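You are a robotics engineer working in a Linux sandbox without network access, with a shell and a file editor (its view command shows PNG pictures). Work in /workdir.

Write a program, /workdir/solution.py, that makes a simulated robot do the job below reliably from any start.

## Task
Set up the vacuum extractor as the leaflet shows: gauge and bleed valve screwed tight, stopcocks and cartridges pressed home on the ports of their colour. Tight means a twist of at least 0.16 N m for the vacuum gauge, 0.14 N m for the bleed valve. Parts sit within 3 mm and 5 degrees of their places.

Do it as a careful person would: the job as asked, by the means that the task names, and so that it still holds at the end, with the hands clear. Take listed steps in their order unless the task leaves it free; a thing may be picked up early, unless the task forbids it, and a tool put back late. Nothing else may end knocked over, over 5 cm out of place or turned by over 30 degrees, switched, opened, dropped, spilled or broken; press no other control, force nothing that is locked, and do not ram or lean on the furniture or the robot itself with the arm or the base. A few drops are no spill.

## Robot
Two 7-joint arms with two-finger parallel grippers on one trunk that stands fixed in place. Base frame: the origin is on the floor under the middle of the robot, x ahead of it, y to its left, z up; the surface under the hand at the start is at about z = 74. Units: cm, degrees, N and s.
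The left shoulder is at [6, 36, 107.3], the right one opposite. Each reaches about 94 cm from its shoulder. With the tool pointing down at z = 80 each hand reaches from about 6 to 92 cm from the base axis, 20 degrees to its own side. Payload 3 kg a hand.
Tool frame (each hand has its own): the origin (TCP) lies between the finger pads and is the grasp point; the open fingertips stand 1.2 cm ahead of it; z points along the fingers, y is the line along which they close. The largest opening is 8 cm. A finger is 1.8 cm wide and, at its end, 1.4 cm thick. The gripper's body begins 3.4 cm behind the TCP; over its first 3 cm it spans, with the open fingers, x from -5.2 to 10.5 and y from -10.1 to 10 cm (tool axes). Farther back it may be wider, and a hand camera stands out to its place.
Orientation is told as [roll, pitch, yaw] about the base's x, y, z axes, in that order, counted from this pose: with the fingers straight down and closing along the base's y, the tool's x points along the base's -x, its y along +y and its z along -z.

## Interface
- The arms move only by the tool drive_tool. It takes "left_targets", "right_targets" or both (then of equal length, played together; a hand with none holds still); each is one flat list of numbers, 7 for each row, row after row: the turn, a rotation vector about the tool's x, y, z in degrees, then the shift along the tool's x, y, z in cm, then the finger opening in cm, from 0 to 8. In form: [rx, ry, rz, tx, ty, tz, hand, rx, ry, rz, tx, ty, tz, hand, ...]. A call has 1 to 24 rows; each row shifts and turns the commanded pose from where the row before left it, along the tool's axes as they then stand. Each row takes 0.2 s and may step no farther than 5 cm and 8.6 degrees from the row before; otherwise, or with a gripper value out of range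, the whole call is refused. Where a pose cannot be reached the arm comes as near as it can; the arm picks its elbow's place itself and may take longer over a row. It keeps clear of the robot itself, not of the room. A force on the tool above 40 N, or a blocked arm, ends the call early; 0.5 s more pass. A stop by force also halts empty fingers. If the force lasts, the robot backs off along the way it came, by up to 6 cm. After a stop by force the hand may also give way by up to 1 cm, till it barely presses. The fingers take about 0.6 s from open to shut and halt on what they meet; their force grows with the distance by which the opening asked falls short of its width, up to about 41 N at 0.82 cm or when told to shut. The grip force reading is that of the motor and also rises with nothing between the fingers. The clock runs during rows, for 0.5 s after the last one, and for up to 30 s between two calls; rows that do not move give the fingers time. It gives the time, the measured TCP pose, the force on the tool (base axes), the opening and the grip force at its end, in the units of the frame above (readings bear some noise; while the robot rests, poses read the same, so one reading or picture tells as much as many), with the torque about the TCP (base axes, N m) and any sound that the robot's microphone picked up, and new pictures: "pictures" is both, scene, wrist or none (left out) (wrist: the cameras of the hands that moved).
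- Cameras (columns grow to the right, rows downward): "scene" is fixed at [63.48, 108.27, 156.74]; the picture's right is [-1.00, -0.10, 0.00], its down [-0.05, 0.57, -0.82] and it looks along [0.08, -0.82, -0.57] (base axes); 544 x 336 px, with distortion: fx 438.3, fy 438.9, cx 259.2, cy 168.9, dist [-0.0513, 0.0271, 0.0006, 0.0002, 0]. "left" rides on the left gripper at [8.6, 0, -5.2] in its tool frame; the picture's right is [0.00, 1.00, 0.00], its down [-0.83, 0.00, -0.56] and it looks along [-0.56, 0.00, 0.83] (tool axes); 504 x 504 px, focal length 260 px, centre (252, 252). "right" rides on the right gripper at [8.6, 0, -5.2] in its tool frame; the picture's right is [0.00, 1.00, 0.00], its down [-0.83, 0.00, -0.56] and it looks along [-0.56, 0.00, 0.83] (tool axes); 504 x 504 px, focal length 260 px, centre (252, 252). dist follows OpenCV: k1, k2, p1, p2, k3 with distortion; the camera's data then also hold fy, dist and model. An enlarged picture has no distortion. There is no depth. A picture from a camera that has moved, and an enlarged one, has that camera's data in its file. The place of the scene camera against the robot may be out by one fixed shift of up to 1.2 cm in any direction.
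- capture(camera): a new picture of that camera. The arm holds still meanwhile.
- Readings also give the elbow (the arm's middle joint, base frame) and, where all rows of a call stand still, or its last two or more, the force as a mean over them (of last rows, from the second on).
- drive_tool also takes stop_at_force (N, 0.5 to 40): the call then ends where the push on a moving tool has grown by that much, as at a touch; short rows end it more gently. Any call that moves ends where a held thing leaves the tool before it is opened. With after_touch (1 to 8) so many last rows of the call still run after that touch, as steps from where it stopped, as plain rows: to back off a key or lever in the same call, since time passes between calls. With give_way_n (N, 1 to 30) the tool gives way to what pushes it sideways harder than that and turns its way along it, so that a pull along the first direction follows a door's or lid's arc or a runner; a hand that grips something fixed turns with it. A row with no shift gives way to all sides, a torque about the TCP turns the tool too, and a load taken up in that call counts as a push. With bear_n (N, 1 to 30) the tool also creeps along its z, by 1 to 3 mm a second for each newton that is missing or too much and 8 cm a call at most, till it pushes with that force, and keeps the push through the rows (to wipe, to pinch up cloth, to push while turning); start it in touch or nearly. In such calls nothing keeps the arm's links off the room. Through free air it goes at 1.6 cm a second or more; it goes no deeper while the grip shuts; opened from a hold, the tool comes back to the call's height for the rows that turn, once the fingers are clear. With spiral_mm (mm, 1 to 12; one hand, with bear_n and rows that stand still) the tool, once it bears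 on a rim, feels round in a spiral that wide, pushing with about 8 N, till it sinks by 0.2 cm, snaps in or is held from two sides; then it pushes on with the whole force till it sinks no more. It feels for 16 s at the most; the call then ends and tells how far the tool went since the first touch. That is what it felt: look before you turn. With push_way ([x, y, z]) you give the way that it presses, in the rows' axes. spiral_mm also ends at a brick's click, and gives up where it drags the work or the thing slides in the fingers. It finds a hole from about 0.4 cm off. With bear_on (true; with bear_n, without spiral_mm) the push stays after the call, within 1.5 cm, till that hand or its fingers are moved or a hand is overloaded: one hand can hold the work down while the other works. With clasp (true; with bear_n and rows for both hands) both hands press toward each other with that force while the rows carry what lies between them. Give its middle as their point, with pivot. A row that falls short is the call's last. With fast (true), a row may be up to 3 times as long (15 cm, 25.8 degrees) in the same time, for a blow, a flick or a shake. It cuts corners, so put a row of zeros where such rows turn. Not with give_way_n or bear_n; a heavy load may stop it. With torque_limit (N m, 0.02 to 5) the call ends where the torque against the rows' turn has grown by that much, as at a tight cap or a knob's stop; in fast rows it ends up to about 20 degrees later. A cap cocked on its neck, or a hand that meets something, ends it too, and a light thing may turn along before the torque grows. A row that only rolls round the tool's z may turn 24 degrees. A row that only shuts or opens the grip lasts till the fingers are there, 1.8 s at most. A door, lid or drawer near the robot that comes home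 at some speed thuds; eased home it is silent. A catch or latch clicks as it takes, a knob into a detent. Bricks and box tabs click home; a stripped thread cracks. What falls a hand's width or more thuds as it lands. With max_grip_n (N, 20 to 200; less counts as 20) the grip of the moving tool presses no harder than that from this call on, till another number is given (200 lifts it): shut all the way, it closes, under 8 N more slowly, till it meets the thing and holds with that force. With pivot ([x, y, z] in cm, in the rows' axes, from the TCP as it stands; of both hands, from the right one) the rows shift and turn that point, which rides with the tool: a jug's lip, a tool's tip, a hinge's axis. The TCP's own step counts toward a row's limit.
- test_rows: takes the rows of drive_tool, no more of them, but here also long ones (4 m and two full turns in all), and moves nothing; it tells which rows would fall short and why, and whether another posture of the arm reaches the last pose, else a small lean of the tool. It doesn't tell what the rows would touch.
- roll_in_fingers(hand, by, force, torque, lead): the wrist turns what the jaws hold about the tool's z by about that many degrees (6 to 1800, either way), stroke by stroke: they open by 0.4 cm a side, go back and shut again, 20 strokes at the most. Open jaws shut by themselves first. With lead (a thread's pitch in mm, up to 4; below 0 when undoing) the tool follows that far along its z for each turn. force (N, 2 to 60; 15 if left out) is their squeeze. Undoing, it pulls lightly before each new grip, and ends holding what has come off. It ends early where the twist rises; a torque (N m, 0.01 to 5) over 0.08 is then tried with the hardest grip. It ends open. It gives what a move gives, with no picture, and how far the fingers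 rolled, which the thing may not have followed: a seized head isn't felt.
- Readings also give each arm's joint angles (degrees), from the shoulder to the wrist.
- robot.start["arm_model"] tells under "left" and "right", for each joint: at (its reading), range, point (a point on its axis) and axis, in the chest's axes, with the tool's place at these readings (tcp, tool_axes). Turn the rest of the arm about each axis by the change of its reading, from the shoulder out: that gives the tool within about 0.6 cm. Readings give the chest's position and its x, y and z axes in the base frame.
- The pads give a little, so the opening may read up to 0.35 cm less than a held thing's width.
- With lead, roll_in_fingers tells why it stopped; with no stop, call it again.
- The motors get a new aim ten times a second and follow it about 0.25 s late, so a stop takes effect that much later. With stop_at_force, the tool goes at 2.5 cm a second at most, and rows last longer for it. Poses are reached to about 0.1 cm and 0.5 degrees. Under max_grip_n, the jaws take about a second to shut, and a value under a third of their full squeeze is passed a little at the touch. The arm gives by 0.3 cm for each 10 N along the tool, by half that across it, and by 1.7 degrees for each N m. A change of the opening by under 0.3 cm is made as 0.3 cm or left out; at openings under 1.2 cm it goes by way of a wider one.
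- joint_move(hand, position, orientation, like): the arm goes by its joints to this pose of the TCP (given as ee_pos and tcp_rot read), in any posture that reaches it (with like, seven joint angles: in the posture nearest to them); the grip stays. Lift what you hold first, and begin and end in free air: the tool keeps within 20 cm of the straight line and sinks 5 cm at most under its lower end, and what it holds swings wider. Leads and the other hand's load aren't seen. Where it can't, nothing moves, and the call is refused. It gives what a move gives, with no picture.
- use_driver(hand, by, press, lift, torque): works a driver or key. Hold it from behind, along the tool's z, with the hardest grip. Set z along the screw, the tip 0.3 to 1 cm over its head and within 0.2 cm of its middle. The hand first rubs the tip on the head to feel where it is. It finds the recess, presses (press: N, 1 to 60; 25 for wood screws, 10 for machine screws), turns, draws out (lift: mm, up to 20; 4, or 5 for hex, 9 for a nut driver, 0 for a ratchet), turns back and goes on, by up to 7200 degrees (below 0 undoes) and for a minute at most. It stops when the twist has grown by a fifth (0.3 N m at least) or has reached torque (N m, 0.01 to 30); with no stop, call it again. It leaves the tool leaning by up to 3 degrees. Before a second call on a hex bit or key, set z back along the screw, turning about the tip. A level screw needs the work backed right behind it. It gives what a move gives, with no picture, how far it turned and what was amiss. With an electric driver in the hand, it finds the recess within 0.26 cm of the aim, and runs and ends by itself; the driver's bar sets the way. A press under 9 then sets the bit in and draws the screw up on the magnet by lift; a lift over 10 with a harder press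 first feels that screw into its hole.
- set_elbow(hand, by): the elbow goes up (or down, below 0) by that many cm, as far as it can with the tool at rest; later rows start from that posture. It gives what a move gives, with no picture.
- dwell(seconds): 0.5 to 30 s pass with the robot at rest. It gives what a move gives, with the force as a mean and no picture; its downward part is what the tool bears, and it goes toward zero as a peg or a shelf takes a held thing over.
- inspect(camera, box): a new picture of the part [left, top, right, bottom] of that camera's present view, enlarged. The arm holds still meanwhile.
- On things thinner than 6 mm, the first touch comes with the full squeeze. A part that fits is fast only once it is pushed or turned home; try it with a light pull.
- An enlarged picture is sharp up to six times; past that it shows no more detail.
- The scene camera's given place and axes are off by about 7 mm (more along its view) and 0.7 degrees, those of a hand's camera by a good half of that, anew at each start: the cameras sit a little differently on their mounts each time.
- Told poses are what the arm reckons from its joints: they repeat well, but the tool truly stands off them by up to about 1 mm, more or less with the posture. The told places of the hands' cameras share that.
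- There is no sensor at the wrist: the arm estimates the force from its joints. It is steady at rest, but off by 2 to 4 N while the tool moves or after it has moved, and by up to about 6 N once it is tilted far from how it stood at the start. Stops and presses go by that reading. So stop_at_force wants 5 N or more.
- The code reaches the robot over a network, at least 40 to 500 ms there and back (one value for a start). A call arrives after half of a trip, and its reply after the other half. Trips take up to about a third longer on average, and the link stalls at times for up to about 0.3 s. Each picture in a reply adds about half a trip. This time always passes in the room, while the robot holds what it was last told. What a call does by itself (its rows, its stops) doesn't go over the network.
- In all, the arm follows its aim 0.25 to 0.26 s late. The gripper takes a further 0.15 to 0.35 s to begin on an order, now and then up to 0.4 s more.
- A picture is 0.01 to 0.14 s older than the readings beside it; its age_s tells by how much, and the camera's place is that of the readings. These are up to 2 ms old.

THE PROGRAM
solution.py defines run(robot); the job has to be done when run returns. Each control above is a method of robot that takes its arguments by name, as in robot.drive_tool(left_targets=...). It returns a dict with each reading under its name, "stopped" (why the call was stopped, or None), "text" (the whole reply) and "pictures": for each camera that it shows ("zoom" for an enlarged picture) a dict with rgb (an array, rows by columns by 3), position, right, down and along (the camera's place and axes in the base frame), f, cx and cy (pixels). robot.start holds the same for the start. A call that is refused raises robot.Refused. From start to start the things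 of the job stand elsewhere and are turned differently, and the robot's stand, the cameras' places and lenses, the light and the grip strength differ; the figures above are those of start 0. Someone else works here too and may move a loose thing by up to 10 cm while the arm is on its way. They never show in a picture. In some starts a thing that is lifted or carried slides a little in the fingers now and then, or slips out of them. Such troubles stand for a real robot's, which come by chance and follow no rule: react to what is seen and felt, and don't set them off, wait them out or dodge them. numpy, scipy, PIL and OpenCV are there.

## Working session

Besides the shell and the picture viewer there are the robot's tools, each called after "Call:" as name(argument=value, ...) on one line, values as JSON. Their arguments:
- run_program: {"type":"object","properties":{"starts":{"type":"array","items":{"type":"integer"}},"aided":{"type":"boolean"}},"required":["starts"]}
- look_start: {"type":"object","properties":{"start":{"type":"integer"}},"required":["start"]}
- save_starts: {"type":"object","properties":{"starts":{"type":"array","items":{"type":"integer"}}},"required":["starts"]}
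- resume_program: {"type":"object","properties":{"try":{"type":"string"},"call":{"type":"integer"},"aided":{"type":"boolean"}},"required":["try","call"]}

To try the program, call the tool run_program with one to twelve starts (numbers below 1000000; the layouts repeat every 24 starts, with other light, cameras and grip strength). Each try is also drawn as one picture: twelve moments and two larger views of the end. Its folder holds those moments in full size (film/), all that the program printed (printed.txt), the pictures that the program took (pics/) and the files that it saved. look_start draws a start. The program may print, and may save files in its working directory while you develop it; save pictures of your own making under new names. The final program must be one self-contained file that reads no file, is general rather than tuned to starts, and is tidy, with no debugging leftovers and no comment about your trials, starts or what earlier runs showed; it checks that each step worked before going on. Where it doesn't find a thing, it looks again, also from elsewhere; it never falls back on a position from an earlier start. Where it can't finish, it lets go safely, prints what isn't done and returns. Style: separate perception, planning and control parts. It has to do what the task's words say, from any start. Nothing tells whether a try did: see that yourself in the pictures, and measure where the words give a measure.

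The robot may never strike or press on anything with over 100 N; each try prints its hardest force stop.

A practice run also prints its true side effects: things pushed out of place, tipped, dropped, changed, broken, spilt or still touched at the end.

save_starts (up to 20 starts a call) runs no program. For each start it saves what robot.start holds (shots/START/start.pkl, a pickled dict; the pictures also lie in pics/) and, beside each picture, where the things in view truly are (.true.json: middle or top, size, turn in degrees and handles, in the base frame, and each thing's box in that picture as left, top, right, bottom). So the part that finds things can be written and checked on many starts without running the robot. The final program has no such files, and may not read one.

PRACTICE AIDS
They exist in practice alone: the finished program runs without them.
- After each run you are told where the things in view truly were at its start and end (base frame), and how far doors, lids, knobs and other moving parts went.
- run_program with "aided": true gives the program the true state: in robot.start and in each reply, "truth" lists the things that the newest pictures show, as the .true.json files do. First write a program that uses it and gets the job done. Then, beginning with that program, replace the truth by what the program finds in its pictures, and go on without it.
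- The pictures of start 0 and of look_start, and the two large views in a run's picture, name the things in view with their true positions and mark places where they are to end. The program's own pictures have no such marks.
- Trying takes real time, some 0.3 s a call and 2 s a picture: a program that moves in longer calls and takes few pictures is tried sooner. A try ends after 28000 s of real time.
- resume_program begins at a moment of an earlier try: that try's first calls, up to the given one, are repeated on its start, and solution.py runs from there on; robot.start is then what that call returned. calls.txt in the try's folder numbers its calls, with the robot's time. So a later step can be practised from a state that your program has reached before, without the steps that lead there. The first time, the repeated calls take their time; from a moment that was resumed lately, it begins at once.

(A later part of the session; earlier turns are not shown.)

```bash
cd /workdir && cat src/3_planning.py src/4_control.py
```

```text
# ======================================================================
# Planning
# ======================================================================

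SIGN = {"left": 1, "right": -1}
OTHER = {"left": "right", "right": "left"}
# The hand that handles each part.
SIDE = {"tank": "left", "rack": "left", "tube": "left", "gauge": "left", "valve": "left",
        "lid": "right", "stopcock": "right", "cartridge": "right"}
SHOULDER = {side: np.array([6, 36 * sign, 107.3]) for side, sign in SIGN.items()}


def split(tool, side):
    """A tool's orientation as a lean (rotation vector) after a yaw, counted within the wrist's range."""
    axis = np.cross((0, 0, -1), tool[:3, 2])
    lean = axis * (180 - tilt_of(tool)) / max(np.linalg.norm(axis), 1e-9)
    middle = -85 * SIGN[side]
    return np.r_[lean, middle + wrap(yaw_of(turn(*-lean) @ tool @ FINGERS_DOWN) - middle)]


def between(start, goal, side, step, angle=8.0):
    """Tool poses along the straight way, without the start."""
    begin, end = (np.r_[pose[:3, 3], split(pose, side)] for pose in (start, goal))
    span = end - begin
    count = int(np.ceil(max(np.linalg.norm(span[:3]) / step, np.linalg.norm(span[3:]) / angle, 1)))
    return [frame(*values[:3]) @ turn(*values[3:6]) @ tool_at((0, 0, 0), values[6])
            for values in np.linspace(begin, end, count + 1)[1:]]


def route(start, goal, side, body, things, floor, margin=1.5):
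    """Tool poses from start to goal that carry the body's points (tool frame) over the floor and the things."""
    poses = [start] + between(start, goal, side, 3.0)
    clouds = [apply(pose, body) for pose in poses]
    needed = np.array([pose[2, 3] + max(lift_over(points, things, margin), floor - points[:, 2].min())
                       for pose, points in zip(poses, clouds)])
    needed = np.max([needed, np.r_[needed[1:], 0], np.r_[0, needed[:-1]]], axis=0)
    heights = np.minimum(np.maximum.accumulate(needed), np.maximum.accumulate(needed[::-1])[::-1])
    poses = [raised(pose, height - pose[2, 3]) for pose, height in zip(poses, heights)]
    return [poses[0], *poses, poses[-1], goal, goal]


def lift_over(points, things, margin):
    """How far the points must rise to pass over the things."""
    lift = 0
    for thing in things:
        level = inv(upright(thing.pose))
        corners, local = apply(level @ thing.pose, thing.shape.corners), apply(level, points)
        low, high = corners.min(0) - margin, corners.max(0) + margin
        over = ((local > low) & (local < high))[:, :2].all(1)
        if over.any():
            lift = max(lift, high[2] - local[over, 2].min())
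    return lift


def wrist_points(tool, side):
    """The wrist's middle, and the end of the forearm, which stands off it toward the shoulder."""
    wrist = apply(tool, (0, 0, -20.7))
    aside = np.cross(tool[:3, 2], np.cross(SHOULDER[side] - wrist, tool[:3, 2]))
    return np.array([wrist, wrist + 8.8 * aside / np.linalg.norm(aside)])


def reach_margin(tool, side):
    """How much farther the arm could stretch; below 0 where the pose is beyond the arm or the wrist."""
    wrist, forearm = wrist_points(tool, side) - SHOULDER[side]
    roll = SIGN[side] * (split(tool, side)[3] - bearing(wrist))
    most_lean = min(69, 47 + abs(wrap(bearing(tool[:, 2]) - bearing(wrist))) / 2)
    return min(71.9 - np.linalg.norm(forearm), (roll + 195) / 3, (80 - roll) / 3, (most_lean - 180 + tilt_of(tool)) / 3)


def within_reach(tool, side):
    """The tool pose, drawn level toward the shoulder if it lies too far out for the arm."""
    while np.linalg.norm(wrist_points(tool, side)[1] - SHOULDER[side]) > 71.4:
        inward = (SHOULDER[side] - tool[:3, 3]) * (1, 1, 0)
        tool = moved(tool, 0.5 * inward / np.linalg.norm(inward))
    return tool


def clearance(points, things, enough=3.0):
    """The least distance, up to enough, of the points from the bench and the things."""
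    least = min(enough, points[:, 2].min() - BENCH)
    for thing in things:
        local = apply(inv(thing.pose), points)
        low, high = thing.shape.bounds
        near = local[((local > low - least) & (local < high + least)).all(1)]
        if len(near) and least > -0.5:
            least = min(least, thing.shape.distance(near))
    return least


@lru_cache
def hand_points(opening):
    """The gripper's skin, closely spaced near the fingers."""
    fine, coarse = hand_shape(opening).skin(0.5), hand_shape(opening).skin(1.5)
    return np.vstack([fine[fine[:, 2] > -5], coarse[coarse[:, 2] <= -5]])


def pose_cost(tool, side, opening, things, rise=8):
    """How ill suited a tool pose is, with the way up from it; infinite where it is no option."""
    margin = min(reach_margin(tool, side), reach_margin(raised(tool, rise), side))
    if margin < 0.8:
        return np.inf
    hand = apply(tool, hand_points(opening))
    room = min(clearance(hand, things, 1.0), (BACK + 0.3 * (hand[:, 2] - BENCH) - hand[:, 0]).min())
    if room < 0.12 or clearance(wrist_points(tool, side), things, 7) < 6.5:
        return np.inf
    return 1 / room + 2 * max(0, 3.5 - margin) + abs(split(tool, side)[3] + 60 * SIGN[side]) / 200


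def feasible(options):
    """Of tuples that begin with a cost, those where it is finite; the cheapest first."""
    return sorted((option for option in options if option[0] < np.inf), key=first)


def cheapest(options):
    """Of tuples that begin with a cost, the feasible one with the least; else an infinite cost and None."""
    return next(iter(feasible(options)), (np.inf, None))


# For each part: the height of the TCP over its foot, the yaws of the hand against it, and whether it may lean.
# A stopcock turns between the pads unless they meet a pair of its six flats.
ANY_YAW = range(0, 360, 10)
GRIPS = {"rack": (9.4, (90, 270), False), "lid": (4.72, (90, 270), False),
         "tube": (9.55, ANY_YAW, True), "gauge": (3.1, ANY_YAW, False), "valve": (3.25, ANY_YAW, False),
         "stopcock": (4.12, range(0, 360, 60), False), "cartridge": (5.8, ANY_YAW, True)}
LONG = ("rack", "lid")
# These sit alike however they are turned about their axis.
ROUND = ("tube", "valve", "cartridge")


def plan_place(kind, grip, seat, side, things):
    """The cost and the tool pose that put a part, held at grip (in the tool frame), into a seat.

    In a holder a part may stand turned in any way, but a lever is best turned to the front.
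    """
    spins = ANY_YAW if kind in ROUND or seat.base.kind in STOCK else (0,)
    options = []
    for spin in spins:
        tool = seat.pose @ turn(0, 0, spin) @ inv(grip)
        askew = abs(wrap(spin)) if SHAPES[kind].lever else 0
        options.append((pose_cost(tool, side, OPENING[kind], things) + askew / 60, tool))
    return cheapest(options)


def mishaps(part, hold):
    """A cost for a hold that is like those that have failed on the part."""
    return 4 * sum(distance < 1 and angle < 25 for distance, angle in (apart(hold, bad) for bad in part.bad_holds))


def pick_options(part, side, things):
    """The cost and the tool pose, in the part's frame, of each way to take a standing part; the best first."""
    height, yaws, may_lean = GRIPS[part.kind]
    options = []
    for lean, yaw in itertools.product((0, 10, -10, 20, -20, 30, -30) if may_lean else (0,), yaws):
        hold = tool_at((0, 0, height), yaw, lean)
        cost = pose_cost(part.pose @ hold, side, OPENING[part.kind], things)
        options.append((cost + max(lean, -1.5 * lean) / 5 + mishaps(part, hold), hold))
    return feasible(options)


def plan_pick(part, seat, side, things):
    """The tool pose, in the part's frame, from which to take it: if possible one that also serves at the seat."""
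    options, placing = pick_options(part, side, things), {}
    if not options:
        raise Trouble(f"no room or reach to take the {part}")
    least, best = np.inf, options[0][1]
    for cost, hold in options:
        if cost > least:
            break
        key = (hold[2] if part.kind in ROUND else hold).round(3).tobytes()
        if key not in placing:
            placing[key] = plan_place(part.kind, inv(hold), seat, side, things)[0]
        if cost + placing[key] < least:
            least, best = cost + placing[key], hold
    return best


def corner_first(mouth, side):
    """Poses that lead a long part into the tank along two walls, first with the corner nearest the shoulder."""
    mirror = np.diag([-SIGN[side], -1, 1, 1])
    corner = frame(11.4, 3.5, 0)
    stages = ((-0.3, -0.3, 0.6, -7, 3), (-0.3, -0.3, -0.45, -7, 3), (0.22, -0.3, -0.45, -7, 3),
              (0.22, -0.3, -0.45, -7, 0), (0.22, 0.2, -0.45, -7, 0), (0.22, 0.2, -0.45, 0, 0),
              (0.22, 0.2, -0.6, 0, 0), (0, 0, -1.0, 0, 0))
    return [mouth @ mirror @ frame(x, y, z) @ corner @ turn(roll, pitch, 0) @ inv(corner) @ mirror
            for x, y, z, roll, pitch in stages]


def tank_grip(tank_pose):
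    """The tool pose that takes the tank by the middle of its front wall."""
    return tank_pose @ tool_at((0, -3.9, TANK_RIM - 0.8))


def outline_gap(tank_pose, points):
    """The least level distance of the points from the tank's outline."""
    out = np.abs(apply(inv(tank_pose), points)[:, :2]) - (12.2, 4.2)
    return np.linalg.norm(np.maximum(out, 0), axis=1).min(initial=np.inf)


def room_needed(part, side, things):
    """For each way to take a part, the points of the hand that lie low enough to meet the closed tank."""
    hand = hand_shape(OPENING[part.kind]).skin(1.0)
    clouds = [apply(part.pose @ hold, hand) for _, hold in pick_options(part, side, things)
              if part.kind != "stopcock" or abs(hold[1, 1]) > 0.99]
    return [points[points[:, 2] < BENCH + TANK_RIM + 1.5] for points in clouds]


def plan_tank(tank, things):
    """A place near the tank's own where both hands reach its ports and that leaves room at the small parts."""
    start = upright(tank.pose)
    others = np.vstack([thing.points(1.0) for thing in things])
    needs = [room_needed(part, SIDE[part.kind], [thing for thing in things if thing is not part])
             for part in things if part.kind in ("gauge", "valve", "stopcock")]

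    def effort(place):
        margin = min(reach_margin(tool_at(apply(place, (x, 0, 22)), -60 * SIGN[side]), side)
                     for side, x in (("right", PORTS[0]), ("left", BOSSES["valve"])))
        distance, angle = apart(start, place)
        return 15 * max(0, 2.8 - margin) + (distance > 0) * 8 + distance + angle / 10

    def hindrance(place):
        for options in needs:
            free = sum(outline_gap(place, points) > 0.8 for points in options)
            if free < len(options) / 5:
                return np.inf
        if place is start:
            return 0
        if outline_gap(place, others) < 1.8:
            return np.inf
        way = between(tank_grip(start), tank_grip(place), "left", 1.5)
        return 3 * max(lift_over(apply(tool, base), things, 1.2) for tool in way)

    base = apply(inv(tank_grip(np.eye(4))), Shape().rectangle(12.2, 4.2, 0).points)
    places = [start] + [frame(x, y, start[2, 3], yaw) for x in range(58, 80) for y in range(-6, 17)
                        for yaw in range(-110, -60, 10)]
    best, least = start, np.inf
    for cost, place in feasible(zip(map(effort, places), places)):
        if cost > least:
            break
        cost += hindrance(place)
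        if cost < least:
            best, least = place, cost
    return best


def plan_views(points, side, things):
    """Two tool poses, well apart, from which the hand's camera sees most of the points."""
    middle, hand = points.mean(0), hand_shape(3.0)
    inward = (SHOULDER[side] - middle) * (1, 1, 0) / np.linalg.norm((SHOULDER[side] - middle)[:2])
    options = []
    for yaw, back, pitch in itertools.product(range(0, 360, 30), (0, 6, 12, 18), (0, -20, 20)):
        tool = tool_at(middle + back * inward + (0, 0, 13), yaw, pitch)
        tool = raised(tool, lift_over(apply(tool, hand_points(3.0)), things, 2))
        if reach_margin(tool, side) > 1.5:
            camera = tool @ MOUNT
            local = apply(inv(camera), points)
            seen = (np.abs(local[:, :2]) < 0.85 * local[:, 2:]).all(1)
            seen &= ~hidden(points, camera[:3, 3], [(hand, tool), *screens_of(things)], 0.3)
            options.append((np.linalg.norm(local.mean(0)) / 100 + abs(pitch) / 600 - seen.mean(), tool))
    if not options:
        raise Trouble("no camera gets near enough")
    best = cheapest(options)[1]
    second = cheapest(option for option in options if apart(option[1] @ MOUNT, best @ MOUNT)[0] > 11)[1]
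    return [best] if second is None else [best, second]


# The heights on a fallen part's axis at which the pads may close.
STATIONS = {"tube": (8.4, 6.5, 9.3, 4, 1), "gauge": (2.85, 1.95), "valve": (2.85, 1.85), "stopcock": (2.6, 1.75),
            "cartridge": (5.9, 3.7, 1.6)}


def between_pads(points):
    """The middle and the width, along the tool's y, of those points (tool frame) that closing fingers meet."""
    met = points[(np.abs(points[:, 0]) < 1.05) & (np.abs(points[:, 2] - 0.3) < 1.0), 1]
    return ((met.max() + met.min()) / 2, np.ptp(met)) if len(met) else (0, 0)


def fallen_options(part, side, things, skews):
    """Cost, tool pose and opening of each way to take a fallen part, with the hand skewed against it."""
    skin, options = part.points(0.25), []
    for station, skew, pitch in itertools.product(STATIONS[part.kind], skews, (0, 15, 27, -15, -27, -36, -45, -54)):
        point = apply(part.pose, (0, 0, station))
        for aside in (0, 0.55, -0.55):
            tool = tool_at(point, bearing(part.pose[:, 2]) + skew, pitch) @ frame(aside, 0, -0.2)
            tool = raised(tool, max(0, BENCH + 0.15 - apply(tool, hand_points(3.0))[:, 2].min()))
            x, _, z = apply(inv(tool), point)
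            middle, width = between_pads(apply(inv(tool), skin))
            if abs(x) < 0.85 and z < 1.0 and 0 < width < 7.5:
                tool, opening = tool @ frame(0, middle), min(8, np.ceil(4 * width + 3) / 4)
                cost = pose_cost(tool, side, opening, [*things, part], 5) + mishaps(part, inv(part.pose) @ tool)
                options.append((cost + abs(aside) + abs(station - STATIONS[part.kind][0]) / 4, tool, opening))
                if cost < np.inf:
                    break
    return feasible(options)


def settled_grips(part):
    """The ways (tool frame) in which a part just picked off the bench may have settled between the pads."""
    spins = range(-45, 46, 15) if part.kind == "stopcock" else (0,)
    return [turn(0, swing, 0) @ part.local @ turn(0, 0, spin) for swing in (0, -28, 28) for spin in spins]


def plan_stand(kind, grip, slots, side, things):
    """The cost and the slot in which a held part is best stood up."""
    return cheapest((plan_place(kind, grip, slot, side, things)[0], slot) for slot in slots)


def laying_pitch(kind, grip):
    """The hand's pitch for putting a held part on the bench, the TCP's height there, and how ill the part then lies."""
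    body = apply(grip, SHAPES[kind].skin())
    options = []
    for pitch in range(-55, 56):
        tool = tool_at((0, 0, 0), 0, pitch)
        part, hand = (apply(tool, points)[:, 2].min() for points in (body, hand_points(3.0)))
        misfit = abs(tilt_of(tool @ grip) - (0 if kind in LONG else 90)) + abs(pitch) / 50
        options.append((misfit + 40 * max(0, part - hand), pitch, BENCH + max(0.03 - part, 0.15 - hand)))
    return cheapest(options)


def plan_lay(kind, grip, side, things):
    """The tool pose that puts a held part on a clear patch of the bench, so that its own hand can take it well."""
    _, pitch, z = laying_pitch(kind, grip)
    spots = [np.array([x, y * SIGN[SIDE[kind]], z]) for x in range(60, 78, 3) for y in range(-6, 43, 3)]
    spots = feasible((spot[0] / 10 - room_at(spot, things), spot)
                     for spot in spots if reach_margin(tool_at(spot, -60 * SIGN[side]), side) > 3)
    options = []
    for (cost, spot), yaw in itertools.product(spots[:12], range(0, 360, 20)):
        tool = tool_at(spot, yaw, pitch)
        pose = tool @ grip
        if clearance(apply(raised(pose, 1.2), SHAPES[kind].skin(1.0)), things) > 1:
            again = tool if kind in LONG else tool_at(spot + (0, 0, 1), bearing(-pose[:, 2]), 27)
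            cost += pose_cost(tool, side, 8.0, things) + pose_cost(again, SIDE[kind], 8.0, things)
            options.append((cost, tool))
    tool = cheapest(options)[1]
    if tool is None:
        raise Trouble(f"no clear patch for the {kind}")
    return tool


def room_at(spot, things):
    """The level distance, up to 14 cm, from a spot to the nearest thing."""
    return min([14, *(np.linalg.norm((thing.points(1.5) - spot)[:, :2], axis=1).min() for thing in things)])


def plan_rescue(part, slots, things):
    """Side, tool pose and opening with which to take a fallen part: to stand it up, or else to lay it down better."""
    own = SIDE[part.kind]
    on_end = abs(part.pose[2, 2]) > 0.97
    square = range(0, 360, 20) if on_end else (0, 180)
    oblique = () if on_end else (25, 50, 90, 130, 155, 205, 230, 270, 310, 335)
    for side in sorted(SIGN, key=lambda side: side != own):
        options = fallen_options(part, side, things, square)
        standing_up = feasible((cost + plan_stand(part.kind, inv(tool) @ part.pose, slots, side, things)[0], tool, opening)
                               for cost, tool, opening in options[:30] if (inv(tool) @ part.pose)[2, 2] < -0.35)
        laying = feasible((cost + laying_pitch(part.kind, inv(tool) @ part.pose)[0] / 5, tool, opening)
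                          for cost, tool, opening in (options or fallen_options(part, side, things, oblique))[:60])
        if standing_up or laying:
            return side, *(standing_up or laying)[0][1:]
    raise Trouble(f"the {part} lies where no hand can take it")


# ======================================================================
# Control
# ======================================================================

class Arm:
    """One arm with its gripper and camera."""

    def __init__(self, robot, side, readings):
        self.robot, self.side, self.readings = robot, side, readings
        # The opening asked for, the opening at the last grasp, what is held, and the sounds so far.
        self.jaws, self.width, self.load, self.heard = 8.0, 0.0, [], ""
        self.correction = np.eye(4)

    def read(self, name):
        return np.array(self.readings[f"{self.side}_{name}"], float)

    @property
    def pose(self):
        pose = frame(*self.read("ee_pos"))
        pose[:3, :3] = Rotation.from_euler("xyz", self.read("tcp_rot"), degrees=True).as_matrix()
        return pose @ FINGERS_DOWN

    @property
    def opening(self):
        return float(self.read("opening"))

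    def call(self, control, **arguments):
        """Gives the reason why the call was stopped, or None."""
        try:
            reply = getattr(self.robot, control)(**arguments)
        except self.robot.Refused as refusal:
            raise Trouble(f"the {self.side} arm refused: {refusal}") from refusal
        self.readings.update(reply)
        self.heard += str(reply.get("heard", ""))
        return reply["stopped"]

    def drive(self, rows, **options):
        """Plays the rows; tells whether they were stopped."""
        for start in range(0, len(rows), 24):
            targets = [float(value) for row in rows[start:start + 24] for value in (*row, self.jaws)]
            stopped = self.call("drive_tool", **{f"{self.side}_targets": targets}, **options)
            if self.load and self.opening < self.width - 0.3:
                raise Trouble(f"the {self.load[0]} slipped in the fingers")
            if stopped:
                return True
        return False

    def feel(self, *goals, step=4.0, **options):
        """Moves through the poses; tells whether something stopped the hand."""
        poses = [self.pose]
        for goal in goals:
            poses += between(poses[-1], goal, self.side, step)
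        steps = [inv(before) @ after for before, after in zip(poses, poses[1:])]
        return self.drive([np.r_[rotvec(one), one[:3, 3]] for one in steps], **options)

    def move(self, *goals, **options):
        if self.feel(*goals, **options):
            raise Trouble(f"the {self.side} hand met something on its way")

    def rise(self, height, step=1.5):
        self.move(*[raised(self.pose, height)] * 2, step=step)

    def grip(self, opening):
        self.jaws = float(np.clip(opening, 0, 8))
        self.drive([np.zeros(6)] * 6)

    def grasp(self, thing, narrowest, widest):
        self.grip(0)
        if not narrowest < self.opening < widest:
            raise Trouble(f"the fingers did not close on the {thing} as they should")
        self.width = self.opening
        thing.put(thing.pose, self)

    def still_holds(self):
        """Shuts the fingers anew on the load; tells whether it is still between them."""
        if not self.load:
            return False
        self.width = 0.0
        self.grip(0)
        self.width = self.opening
        return self.width > 0.3

    def screw(self, lead, torque):
        """Turns what the fingers hold clockwise, stroke by stroke; tells whether the twist reached the torque."""
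        for _ in range(5):
            stopped = self.call("roll_in_fingers", hand=self.side, by=1080, force=15, torque=torque, lead=lead)
            self.jaws = min(8.0, self.opening)
            if stopped:
                return "rose to the torque" in stopped
        return False

    def look(self, points=None, screens=()):
        """A picture of the hand's camera, enlarged round the points."""
        box = [0, 0, 504, 504]
        if points is not None:
            local = apply(inv(self.pose @ MOUNT @ self.correction), points)
            pixels = np.clip(252 + 260 * local[:, :2] / np.maximum(local[:, 2:], 1), 0, 504)
            half = np.clip(np.ptp(pixels, axis=0).max() / 2 + 10, 42, 252)
            middle = np.clip((pixels.min(0) + pixels.max(0)) / 2, half, 504 - half)
            box = [int(value) for value in (*middle - half, *middle + half)]
        picture = self.robot.inspect(camera=self.side, box=box)["pictures"]["zoom"]
        return View(picture, self.correction, [(hand_shape(self.opening), self.pose), *screens])
```

```bash
cd /workdir && sed -n 1,330p src/5_job.py
```

```text
# ======================================================================
# The job
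# ======================================================================

class Workplace:
    """The two arms and the things known to be round them."""

    def __init__(self, robot):
        readings = dict(robot.start)
        self.arms = {side: Arm(robot, side, readings) for side in SIGN}
        self.things = []

    def every(self, kind):
        return [thing for thing in self.things if thing.kind == kind]

    def the(self, kind):
        return self.every(kind)[0]

    def others(self, *things):
        left_out = [part for thing in things for part in thing.family]
        return [thing for thing in self.things if thing not in left_out and not thing.lost]

    def travel(self, arm, goal):
        for other in self.arms.values():
            if other is not arm:
                self.park(other)
        self.follow_route(arm, within_reach(goal, arm.side))

    def park(self, arm):
        rest = tool_at((52, 42 * SIGN[arm.side], 110), -30 * SIGN[arm.side])
        if apart(arm.pose, rest)[0] > 2:
            self.follow_route(arm, rest)

    def follow_route(self, arm, goal):
        body = np.vstack([hand_shape(max(arm.jaws, arm.opening)).skin(1.2)]
                         + [apply(part.local, part.shape.skin(1.0)) for part in arm.load])
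        floor = BENCH + (TANK_RIM + 1.5 if level_distance(arm.pose, goal) > 5 else 0)
        arm.move(*route(arm.pose, goal, arm.side, body, self.others(*arm.load), floor))


STANDS = {"left": ("tank", "rack", "tube holder", "fitting holder"),
          "right": ("lid", "stopcock holder", "cartridge holder")}
# The agreement from which one picture is enough to tell where a thing stands.
SURE = {"tank": 0.42, "rack": 0.62, "lid": 0.68, "tube holder": 0.45, "fitting holder": 0.5,
        "stopcock holder": 0.64, "cartridge holder": 0.6}


class Scout(Workplace):
    """Moves the hand cameras about to find and measure things."""

    def view(self, arm, thing, points=None):
        return arm.look(points, screens_of(self.others(thing)))

    def search(self, arm, things, middle, spans):
        """Looks for standing things round a place, from one viewpoint after another."""
        sightings, sign = {thing: [] for thing in things}, SIGN[arm.side]
        known = self.others(*things, *arm.load)
        x, y = np.clip(middle[0] - 2, 55, 71), sign * np.clip(sign * middle[1], 6, 45)
        for dx, dy, yaw in ((0, 0, 0), (-4, 7, -50), (-7, -3, 35), (-8, 4, -120)):
            self.travel(arm, tool_at((x + dx, y + sign * dy, 109), sign * yaw, 15))
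            view = arm.look(None, screens_of(arm.load))
            for thing, earlier in list(sightings.items()):
                found = [(mark, pose) for mark, pose in search_bench(view, thing.whole, middle, spans)
                         if clearance(apply(standing(pose), thing.shape.skin(1.0)) + (0, 0, 0.5), known) > -0.4]
                mark, pose = found[0] if found else (0, thing.pose)
                if mark > SURE[thing.kind] or any(mark > 0.3 and apart(pose, seen)[0] < 1.5 for seen in earlier):
                    thing.pose = standing(facing_like(pose, thing.pose))
                    del sightings[thing]
                earlier.append(pose)
            if not sightings:
                return view
        raise Trouble(f"the {next(iter(sightings))} is not to be found")

    def survey(self, arm, target):
        """Finds the things on the arm's side and calibrates its camera on one of them."""
        things = [Thing(kind, frame(yaw=-90)) for kind in STANDS[arm.side]]
        for thing in things:
            for kind, place in STOCK.get(thing.kind, ()):
                Thing(kind, thing.pose @ frame(*place), thing)
        view = self.search(arm, things, (73, 19 * SIGN[arm.side]), (22, 28))
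        self.things += [part for thing in things for part in thing.family]
        target = self.the(target)
        for _ in range(3):
            if self.calibrate(arm, target):
                break
            self.search(arm, [target], target.pose[:2, 3], (13, 13))
        else:
            raise Trouble(f"the {arm.side} camera could not be calibrated")
        view.pose = view.told @ arm.correction
        for thing in things:
            if thing is not target:
                thing.pose = fit_standing(view, thing.whole, thing.pose)[1]

    def calibrate(self, arm, thing):
        groups, poses = [], []
        for height, yaws in ((24, (0, -90, -180)), (16, (-180, -90))):
            groups.append([])
            for yaw in yaws:
                self.travel(arm, tool_at(thing.pose[:3, 3] + (0, 0, height), yaw * SIGN[arm.side]))
                view = arm.look()
                rough = candidates([view], thing.shape, spun(thing.pose, range(-4, 5)), (2.4, 2.4), 0.2)[0]
                groups[-1].append(view)
                poses.append(fit([view], thing.shape, rough, (3, 3, 1, 1, 1, 20), 0.4))
                if agreement([view], thing.shape, poses[-1]) < 0.5:
                    return False
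        correction, pose = calibrate(groups, thing.shape, poses)
        if min(agreement([view], thing.shape, pose) for group in groups for view in group) < 0.5:
            return False
        arm.correction, thing.pose = correction, pose
        return True

    def locate(self, arm, thing):
        """Measures where a thing stands, with all that it bears, near its known place."""
        whole = thing.whole
        view = self.view(arm, thing, apply(thing.pose, whole.corners * (1.1, 1.3, 1)))
        mark, thing.pose = fit_standing(view, whole, thing.pose)
        if thing.kind in STOCK and mark < 0.7:
            # A row of like parts also matches fairly well one slot off.
            shifted = max((fit_standing(view, whole, thing.pose @ frame(x)) for x in (-4.5, 4.5)), key=first)
            if shifted[0] > mark + 0.1:
                mark, thing.pose = shifted
        if thing.kind == "tank" and not thing.load:
            thing.pose = fit([view], feet_shape(), thing.pose, STANDING)
        return mark, view

    def sight(self, arm, thing, viewpoint):
        """Measures a standing thing from a viewpoint, given in its frame; looks farther if it seems to have gone."""
        needed = 0.45 if thing.kind in STOCK else SURE[thing.kind]
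        for _ in range(4):
            self.travel(arm, upright(thing.pose) @ viewpoint)
            before = thing.pose
            mark, view = self.locate(arm, thing)
            if mark < needed:
                thing.pose, needed = before, 0.25
                self.search(arm, [thing], before[:2, 3], (13, 13))
                if apart(before, thing.pose)[0] > 1.5:
                    raise Moved(f"the {thing} has been moved")
            elif apart(before, thing.pose)[0] < 1.2:
                return view
        raise Trouble(f"the {thing} does not keep its place")

    def measure(self, arm, part):
        """Measures from close by where a part rests."""
        view = self.view(arm, part, apply(part.pose, part.shape.corners))
        mark, part.pose = best_fit([view], part.shape, [part.pose], (0.3, 0.3, 0.03, 0.3, 0.3, 2), 0.15)
        return mark, view

    def measure_held(self, arm, part, grips):
        """Measures how a part lies in the fingers, from guesses at that in the tool frame."""
        view = self.view(arm, part, apply(part.pose, part.shape.corners + (0, 0, -0.5)))
        mark, pose = max((fit_held(view, part.shape, arm.pose @ grip, arm.pose) for grip in grips), key=first)
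        if mark > 0.3:
            part.pose = pose
        return mark, view

    def measure_seat(self, arm, seat):
        """Measures from close by where a seat's base lies round its mouth."""
        base, shape, trust = seat.base, seat.base.whole, (0.3, 0.3, 0.02, 0.05, 0.05, 0.2)
        if base.kind in SLOT_RADIUS:
            shape.ring(*seat.spot[:2, 3], base.shape.height, SLOT_RADIUS[base.kind], 48)
            trust = (0.15, 0.15, 0.15, 0.05, 0.05, 0.2)
        mouth = upright(raised(seat.pose, seat.depth))
        view = self.view(arm, base, apply(mouth, Shape().ring(0, 0, 0, 2.5).points))
        mark, base.pose = best_fit([view], shape, [base.pose], trust, 0.15, mouth)
        return mark, view

    def measure_seated(self, arm, part):
        view = self.view(arm, part, apply(part.pose, part.shape.corners))
        rough = candidates([view], part.shape, [part.pose], (0.6, 0.6), 0.06)
        mark, part.pose = best_fit([view], part.shape, [part.pose, *rough], (0.3, 0.3, 0.15, 2, 2, 5), 0.2)
        return mark, view

    def read_colours(self, arm, kind):
        holder = self.the(f"{kind} holder")
        for yaw in (90, 130, 50, 90):
            with suppress(Moved):
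                view = self.sight(arm, holder, tool_at((0, -2, 20), yaw, 15))
                for part in holder.load:
                    part.colour = part_colour(view, part, part.pose)
            if {part.colour for part in self.every(kind)} == set(COLOURS):
                return
        raise Trouble(f"the colours in the {holder} are not clear")

    def read_ports(self, arm):
        """Tells the lid's ends apart by the brass boss; gives the place of each colour's port."""
        lid = self.the("lid")
        for yaw in (0, 40, -40, 0):
            with suppress(Moved):
                view = self.sight(arm, lid, tool_at((0, 0, 19), yaw + np.copysign(90, -yaw_of(lid.pose))))
                brass, black = (view.colours(apply(lid.pose, Shape().ring(x, 0, BOSS_TOP, 0.86).points)).sum()
                                for x in BOSSES.values())
                if black > brass:
                    lid.pose = lid.pose @ turn(0, 0, 180)
                ports = {ring_colour(view, lid.pose, x, LID_TOP, 0.95): x for x in PORTS}
                if set(ports) == set(COLOURS):
                    return ports
        raise Trouble("the colours of the ports are not clear")


class Finder(Scout):
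    """Looks for parts that have got lost."""

    def find(self, part, seat):
        """Finds a part in its seat, in a slot near the place where it was lost, or else on the bench."""
        places = feasible((level_distance(part.pose, place.pose), place) for place in (seat, *free_slots(part)))
        if not any(self.find_perched(part, place) for distance, place in places if distance < 15):
            if part.fast or not (self.find_long if part.kind in LONG else self.find_fallen)(part):
                raise Missing(f"the {part} is not to be found")
        part.lost = False

    def two_views(self, part, points):
        """Pictures of the points from two sides, by the part's own hand unless they lie far over."""
        own = SIDE[part.kind]
        arm = self.arms[own if SIGN[own] * points[:, 1].mean() > -10 else OTHER[own]]
        views = []
        for tool in plan_views(points, arm.side, self.others(part)):
            self.travel(arm, tool)
            views.append(self.view(arm, part, points))
        return views

    def find_perched(self, part, seat):
        """Tells whether the part stands in the seat."""
        stand = seat.base.root
        for _ in range(2):
            with suppress(Trouble):
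                self.sight(self.arms[SIDE[part.kind]], stand, tool_at((0, -2, stand.whole.height + 14), 90, 15))
                break
        views = self.two_views(part, apply(seat.pose, part.shape.corners))
        mark, pose = fit_perched(views, part, seat.pose)
        sits = apart(pose, seat.pose)[0] < seat.play + 0.15 and tilt_of(pose) < 5
        if mark > 0.42 and sits and colour_fits(views, part, pose):
            part.put(pose, seat.base)
        return part.carrier is seat.base

    def overviews(self, part):
        """Pictures of the bench from above, first round the place where the part was lost."""
        own = SIDE[part.kind]
        for side in (own, OTHER[own]):
            sign = SIGN[side]
            y = np.clip(sign * part.pose[1, 3], 8, 40)
            for x, y, yaw in ((70, y, 0), (67, y, -90), (68, 12, -170), (62, 45, -60)):
                self.travel(self.arms[side], tool_at((x, sign * y, 109), sign * yaw, 15))
                yield self.view(self.arms[side], part)

    def find_fallen(self, part):
        """Tells whether a small part has been found lying about."""
        things, tried = self.others(part), []
        for overview in self.overviews(part):
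            for point in telltales(overview, part, things, 3):
                if all(np.linalg.norm(point - other) > 1.5 for other in tried):
                    tried.append(point)
                    views = self.two_views(part, point + Shape().ring(0, 0, 0, part.shape.height).points)
                    if self.settle_on(part, views, fit_fallen(views, part, point, overview.eye)):
                        return True
        return False

    def find_long(self, part):
        """Tells whether the rack or the lid has been found, upright or askew."""
        for overview in self.overviews(part):
            pose = facing_like(search_bench(overview, part.shape, part.pose[:2, 3], (18, 18))[0][1], part.pose)
            views = self.two_views(part, apply(pose, part.shape.corners))
            if self.settle_on(part, views, fit_askew(views, part.shape, pose)):
                return True
        return False

    def settle_on(self, part, views, fits):
        """Takes the best of the fits, given as (agreement, pose), that can be the part; tells whether there is one."""
        solid = [thing for thing in self.others(part) if thing is not part.home]
        options = []
        for mark, pose in fits:
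            sunk = max(0, -0.12 - clearance(apply(pose, part.shape.skin()), solid))
            if part.colour:
                mark += 0.1 * any(part_colour(view, part, pose) == part.colour for view in views)
            if mark > 0.44 and sunk < 0.33 and colour_fits(views, part, pose):
                options.append((sunk / 2 - mark, pose))
        if options:
            part.pose = cheapest(options)[1]
        return bool(options)


# Lead in mm and the wrist's twist, which lies above the part's by the friction of the joint.
THREADS = {"gauge": (1.0, 0.34), "valve": (2.0, 0.27)}
PUSH_FITS = ("stopcock", "cartridge")


class Handler(Finder):
    """Takes parts up and puts them down."""

    def take(self, arm, part, seat):
        """Grasps a part that stands ready, so that it can go to the seat."""
        hold, stand = plan_pick(part, seat, arm.side, self.others(part)), part.root
        arm.jaws = OPENING[part.kind]
        if tilt_of(stand.pose) < 2 and stand.pose[2, 3] < BENCH + 0.5:
            over = inv(stand.pose) @ part.pose @ hold
            self.sight(arm, stand, raised(over, max(8, 15 - over[2, 3])))
        else:
            self.travel(arm, raised(part.pose @ hold, 8))
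        self.seize(arm, part, hold, WIDTH[part.kind] - 0.45, WIDTH[part.kind] + 0.25)

    def seize(self, arm, part, hold, narrowest, widest):
        """From above a part: measures it once more, then grasps it at the hold, a tool pose in its frame."""
        arm.move(*[raised(part.pose @ hold, 3.5)] * 2)
        mark, view = self.measure(arm, part)
        if mark < 0.3 or not colour_fits([view], part, part.pose):
            raise Trouble(f"the {part} is not in its place")
        goal = part.pose @ hold
        part.bad_holds.append(hold)
        arm.move(raised(goal, 2.2))
        if arm.feel(goal, step=1, stop_at_force=7) and apart(arm.pose, goal)[0] > 0.25:
            raise Trouble(f"the fingers met the {part} too early")
        arm.grasp(part, narrowest, widest)
        part.bad_holds.pop()

    def bring(self, arm, part, seat):
        """Carries the held part to the mouth of a seat."""
        base, stand = seat.base, seat.base.root
        over = raised(seat.pose @ inv(part.local), seat.depth + 2)
        if base.kind not in STOCK:
            self.sight(arm, stand, inv(stand.pose) @ over @ frame(-7 if part.kind in LONG else 0))
        if base.kind in STOCK or part.kind in LONG:
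            self.travel(arm, raised(seat.pose @ inv(part.local), seat.depth + 2))
        if self.measure_held(arm, part, [part.local])[0] < 0.3:
            raise Trouble(f"it is not clear how the {part} lies in the fingers")
        if part.kind in LONG:
            way = [pose @ inv(part.local) for pose in corner_first(raised(seat.pose, seat.depth), arm.side)]
            arm.move(way[0])
            arm.feel(*(tool for tool in way for _ in range(2)), step=0.3, stop_at_force=22)
        else:
```

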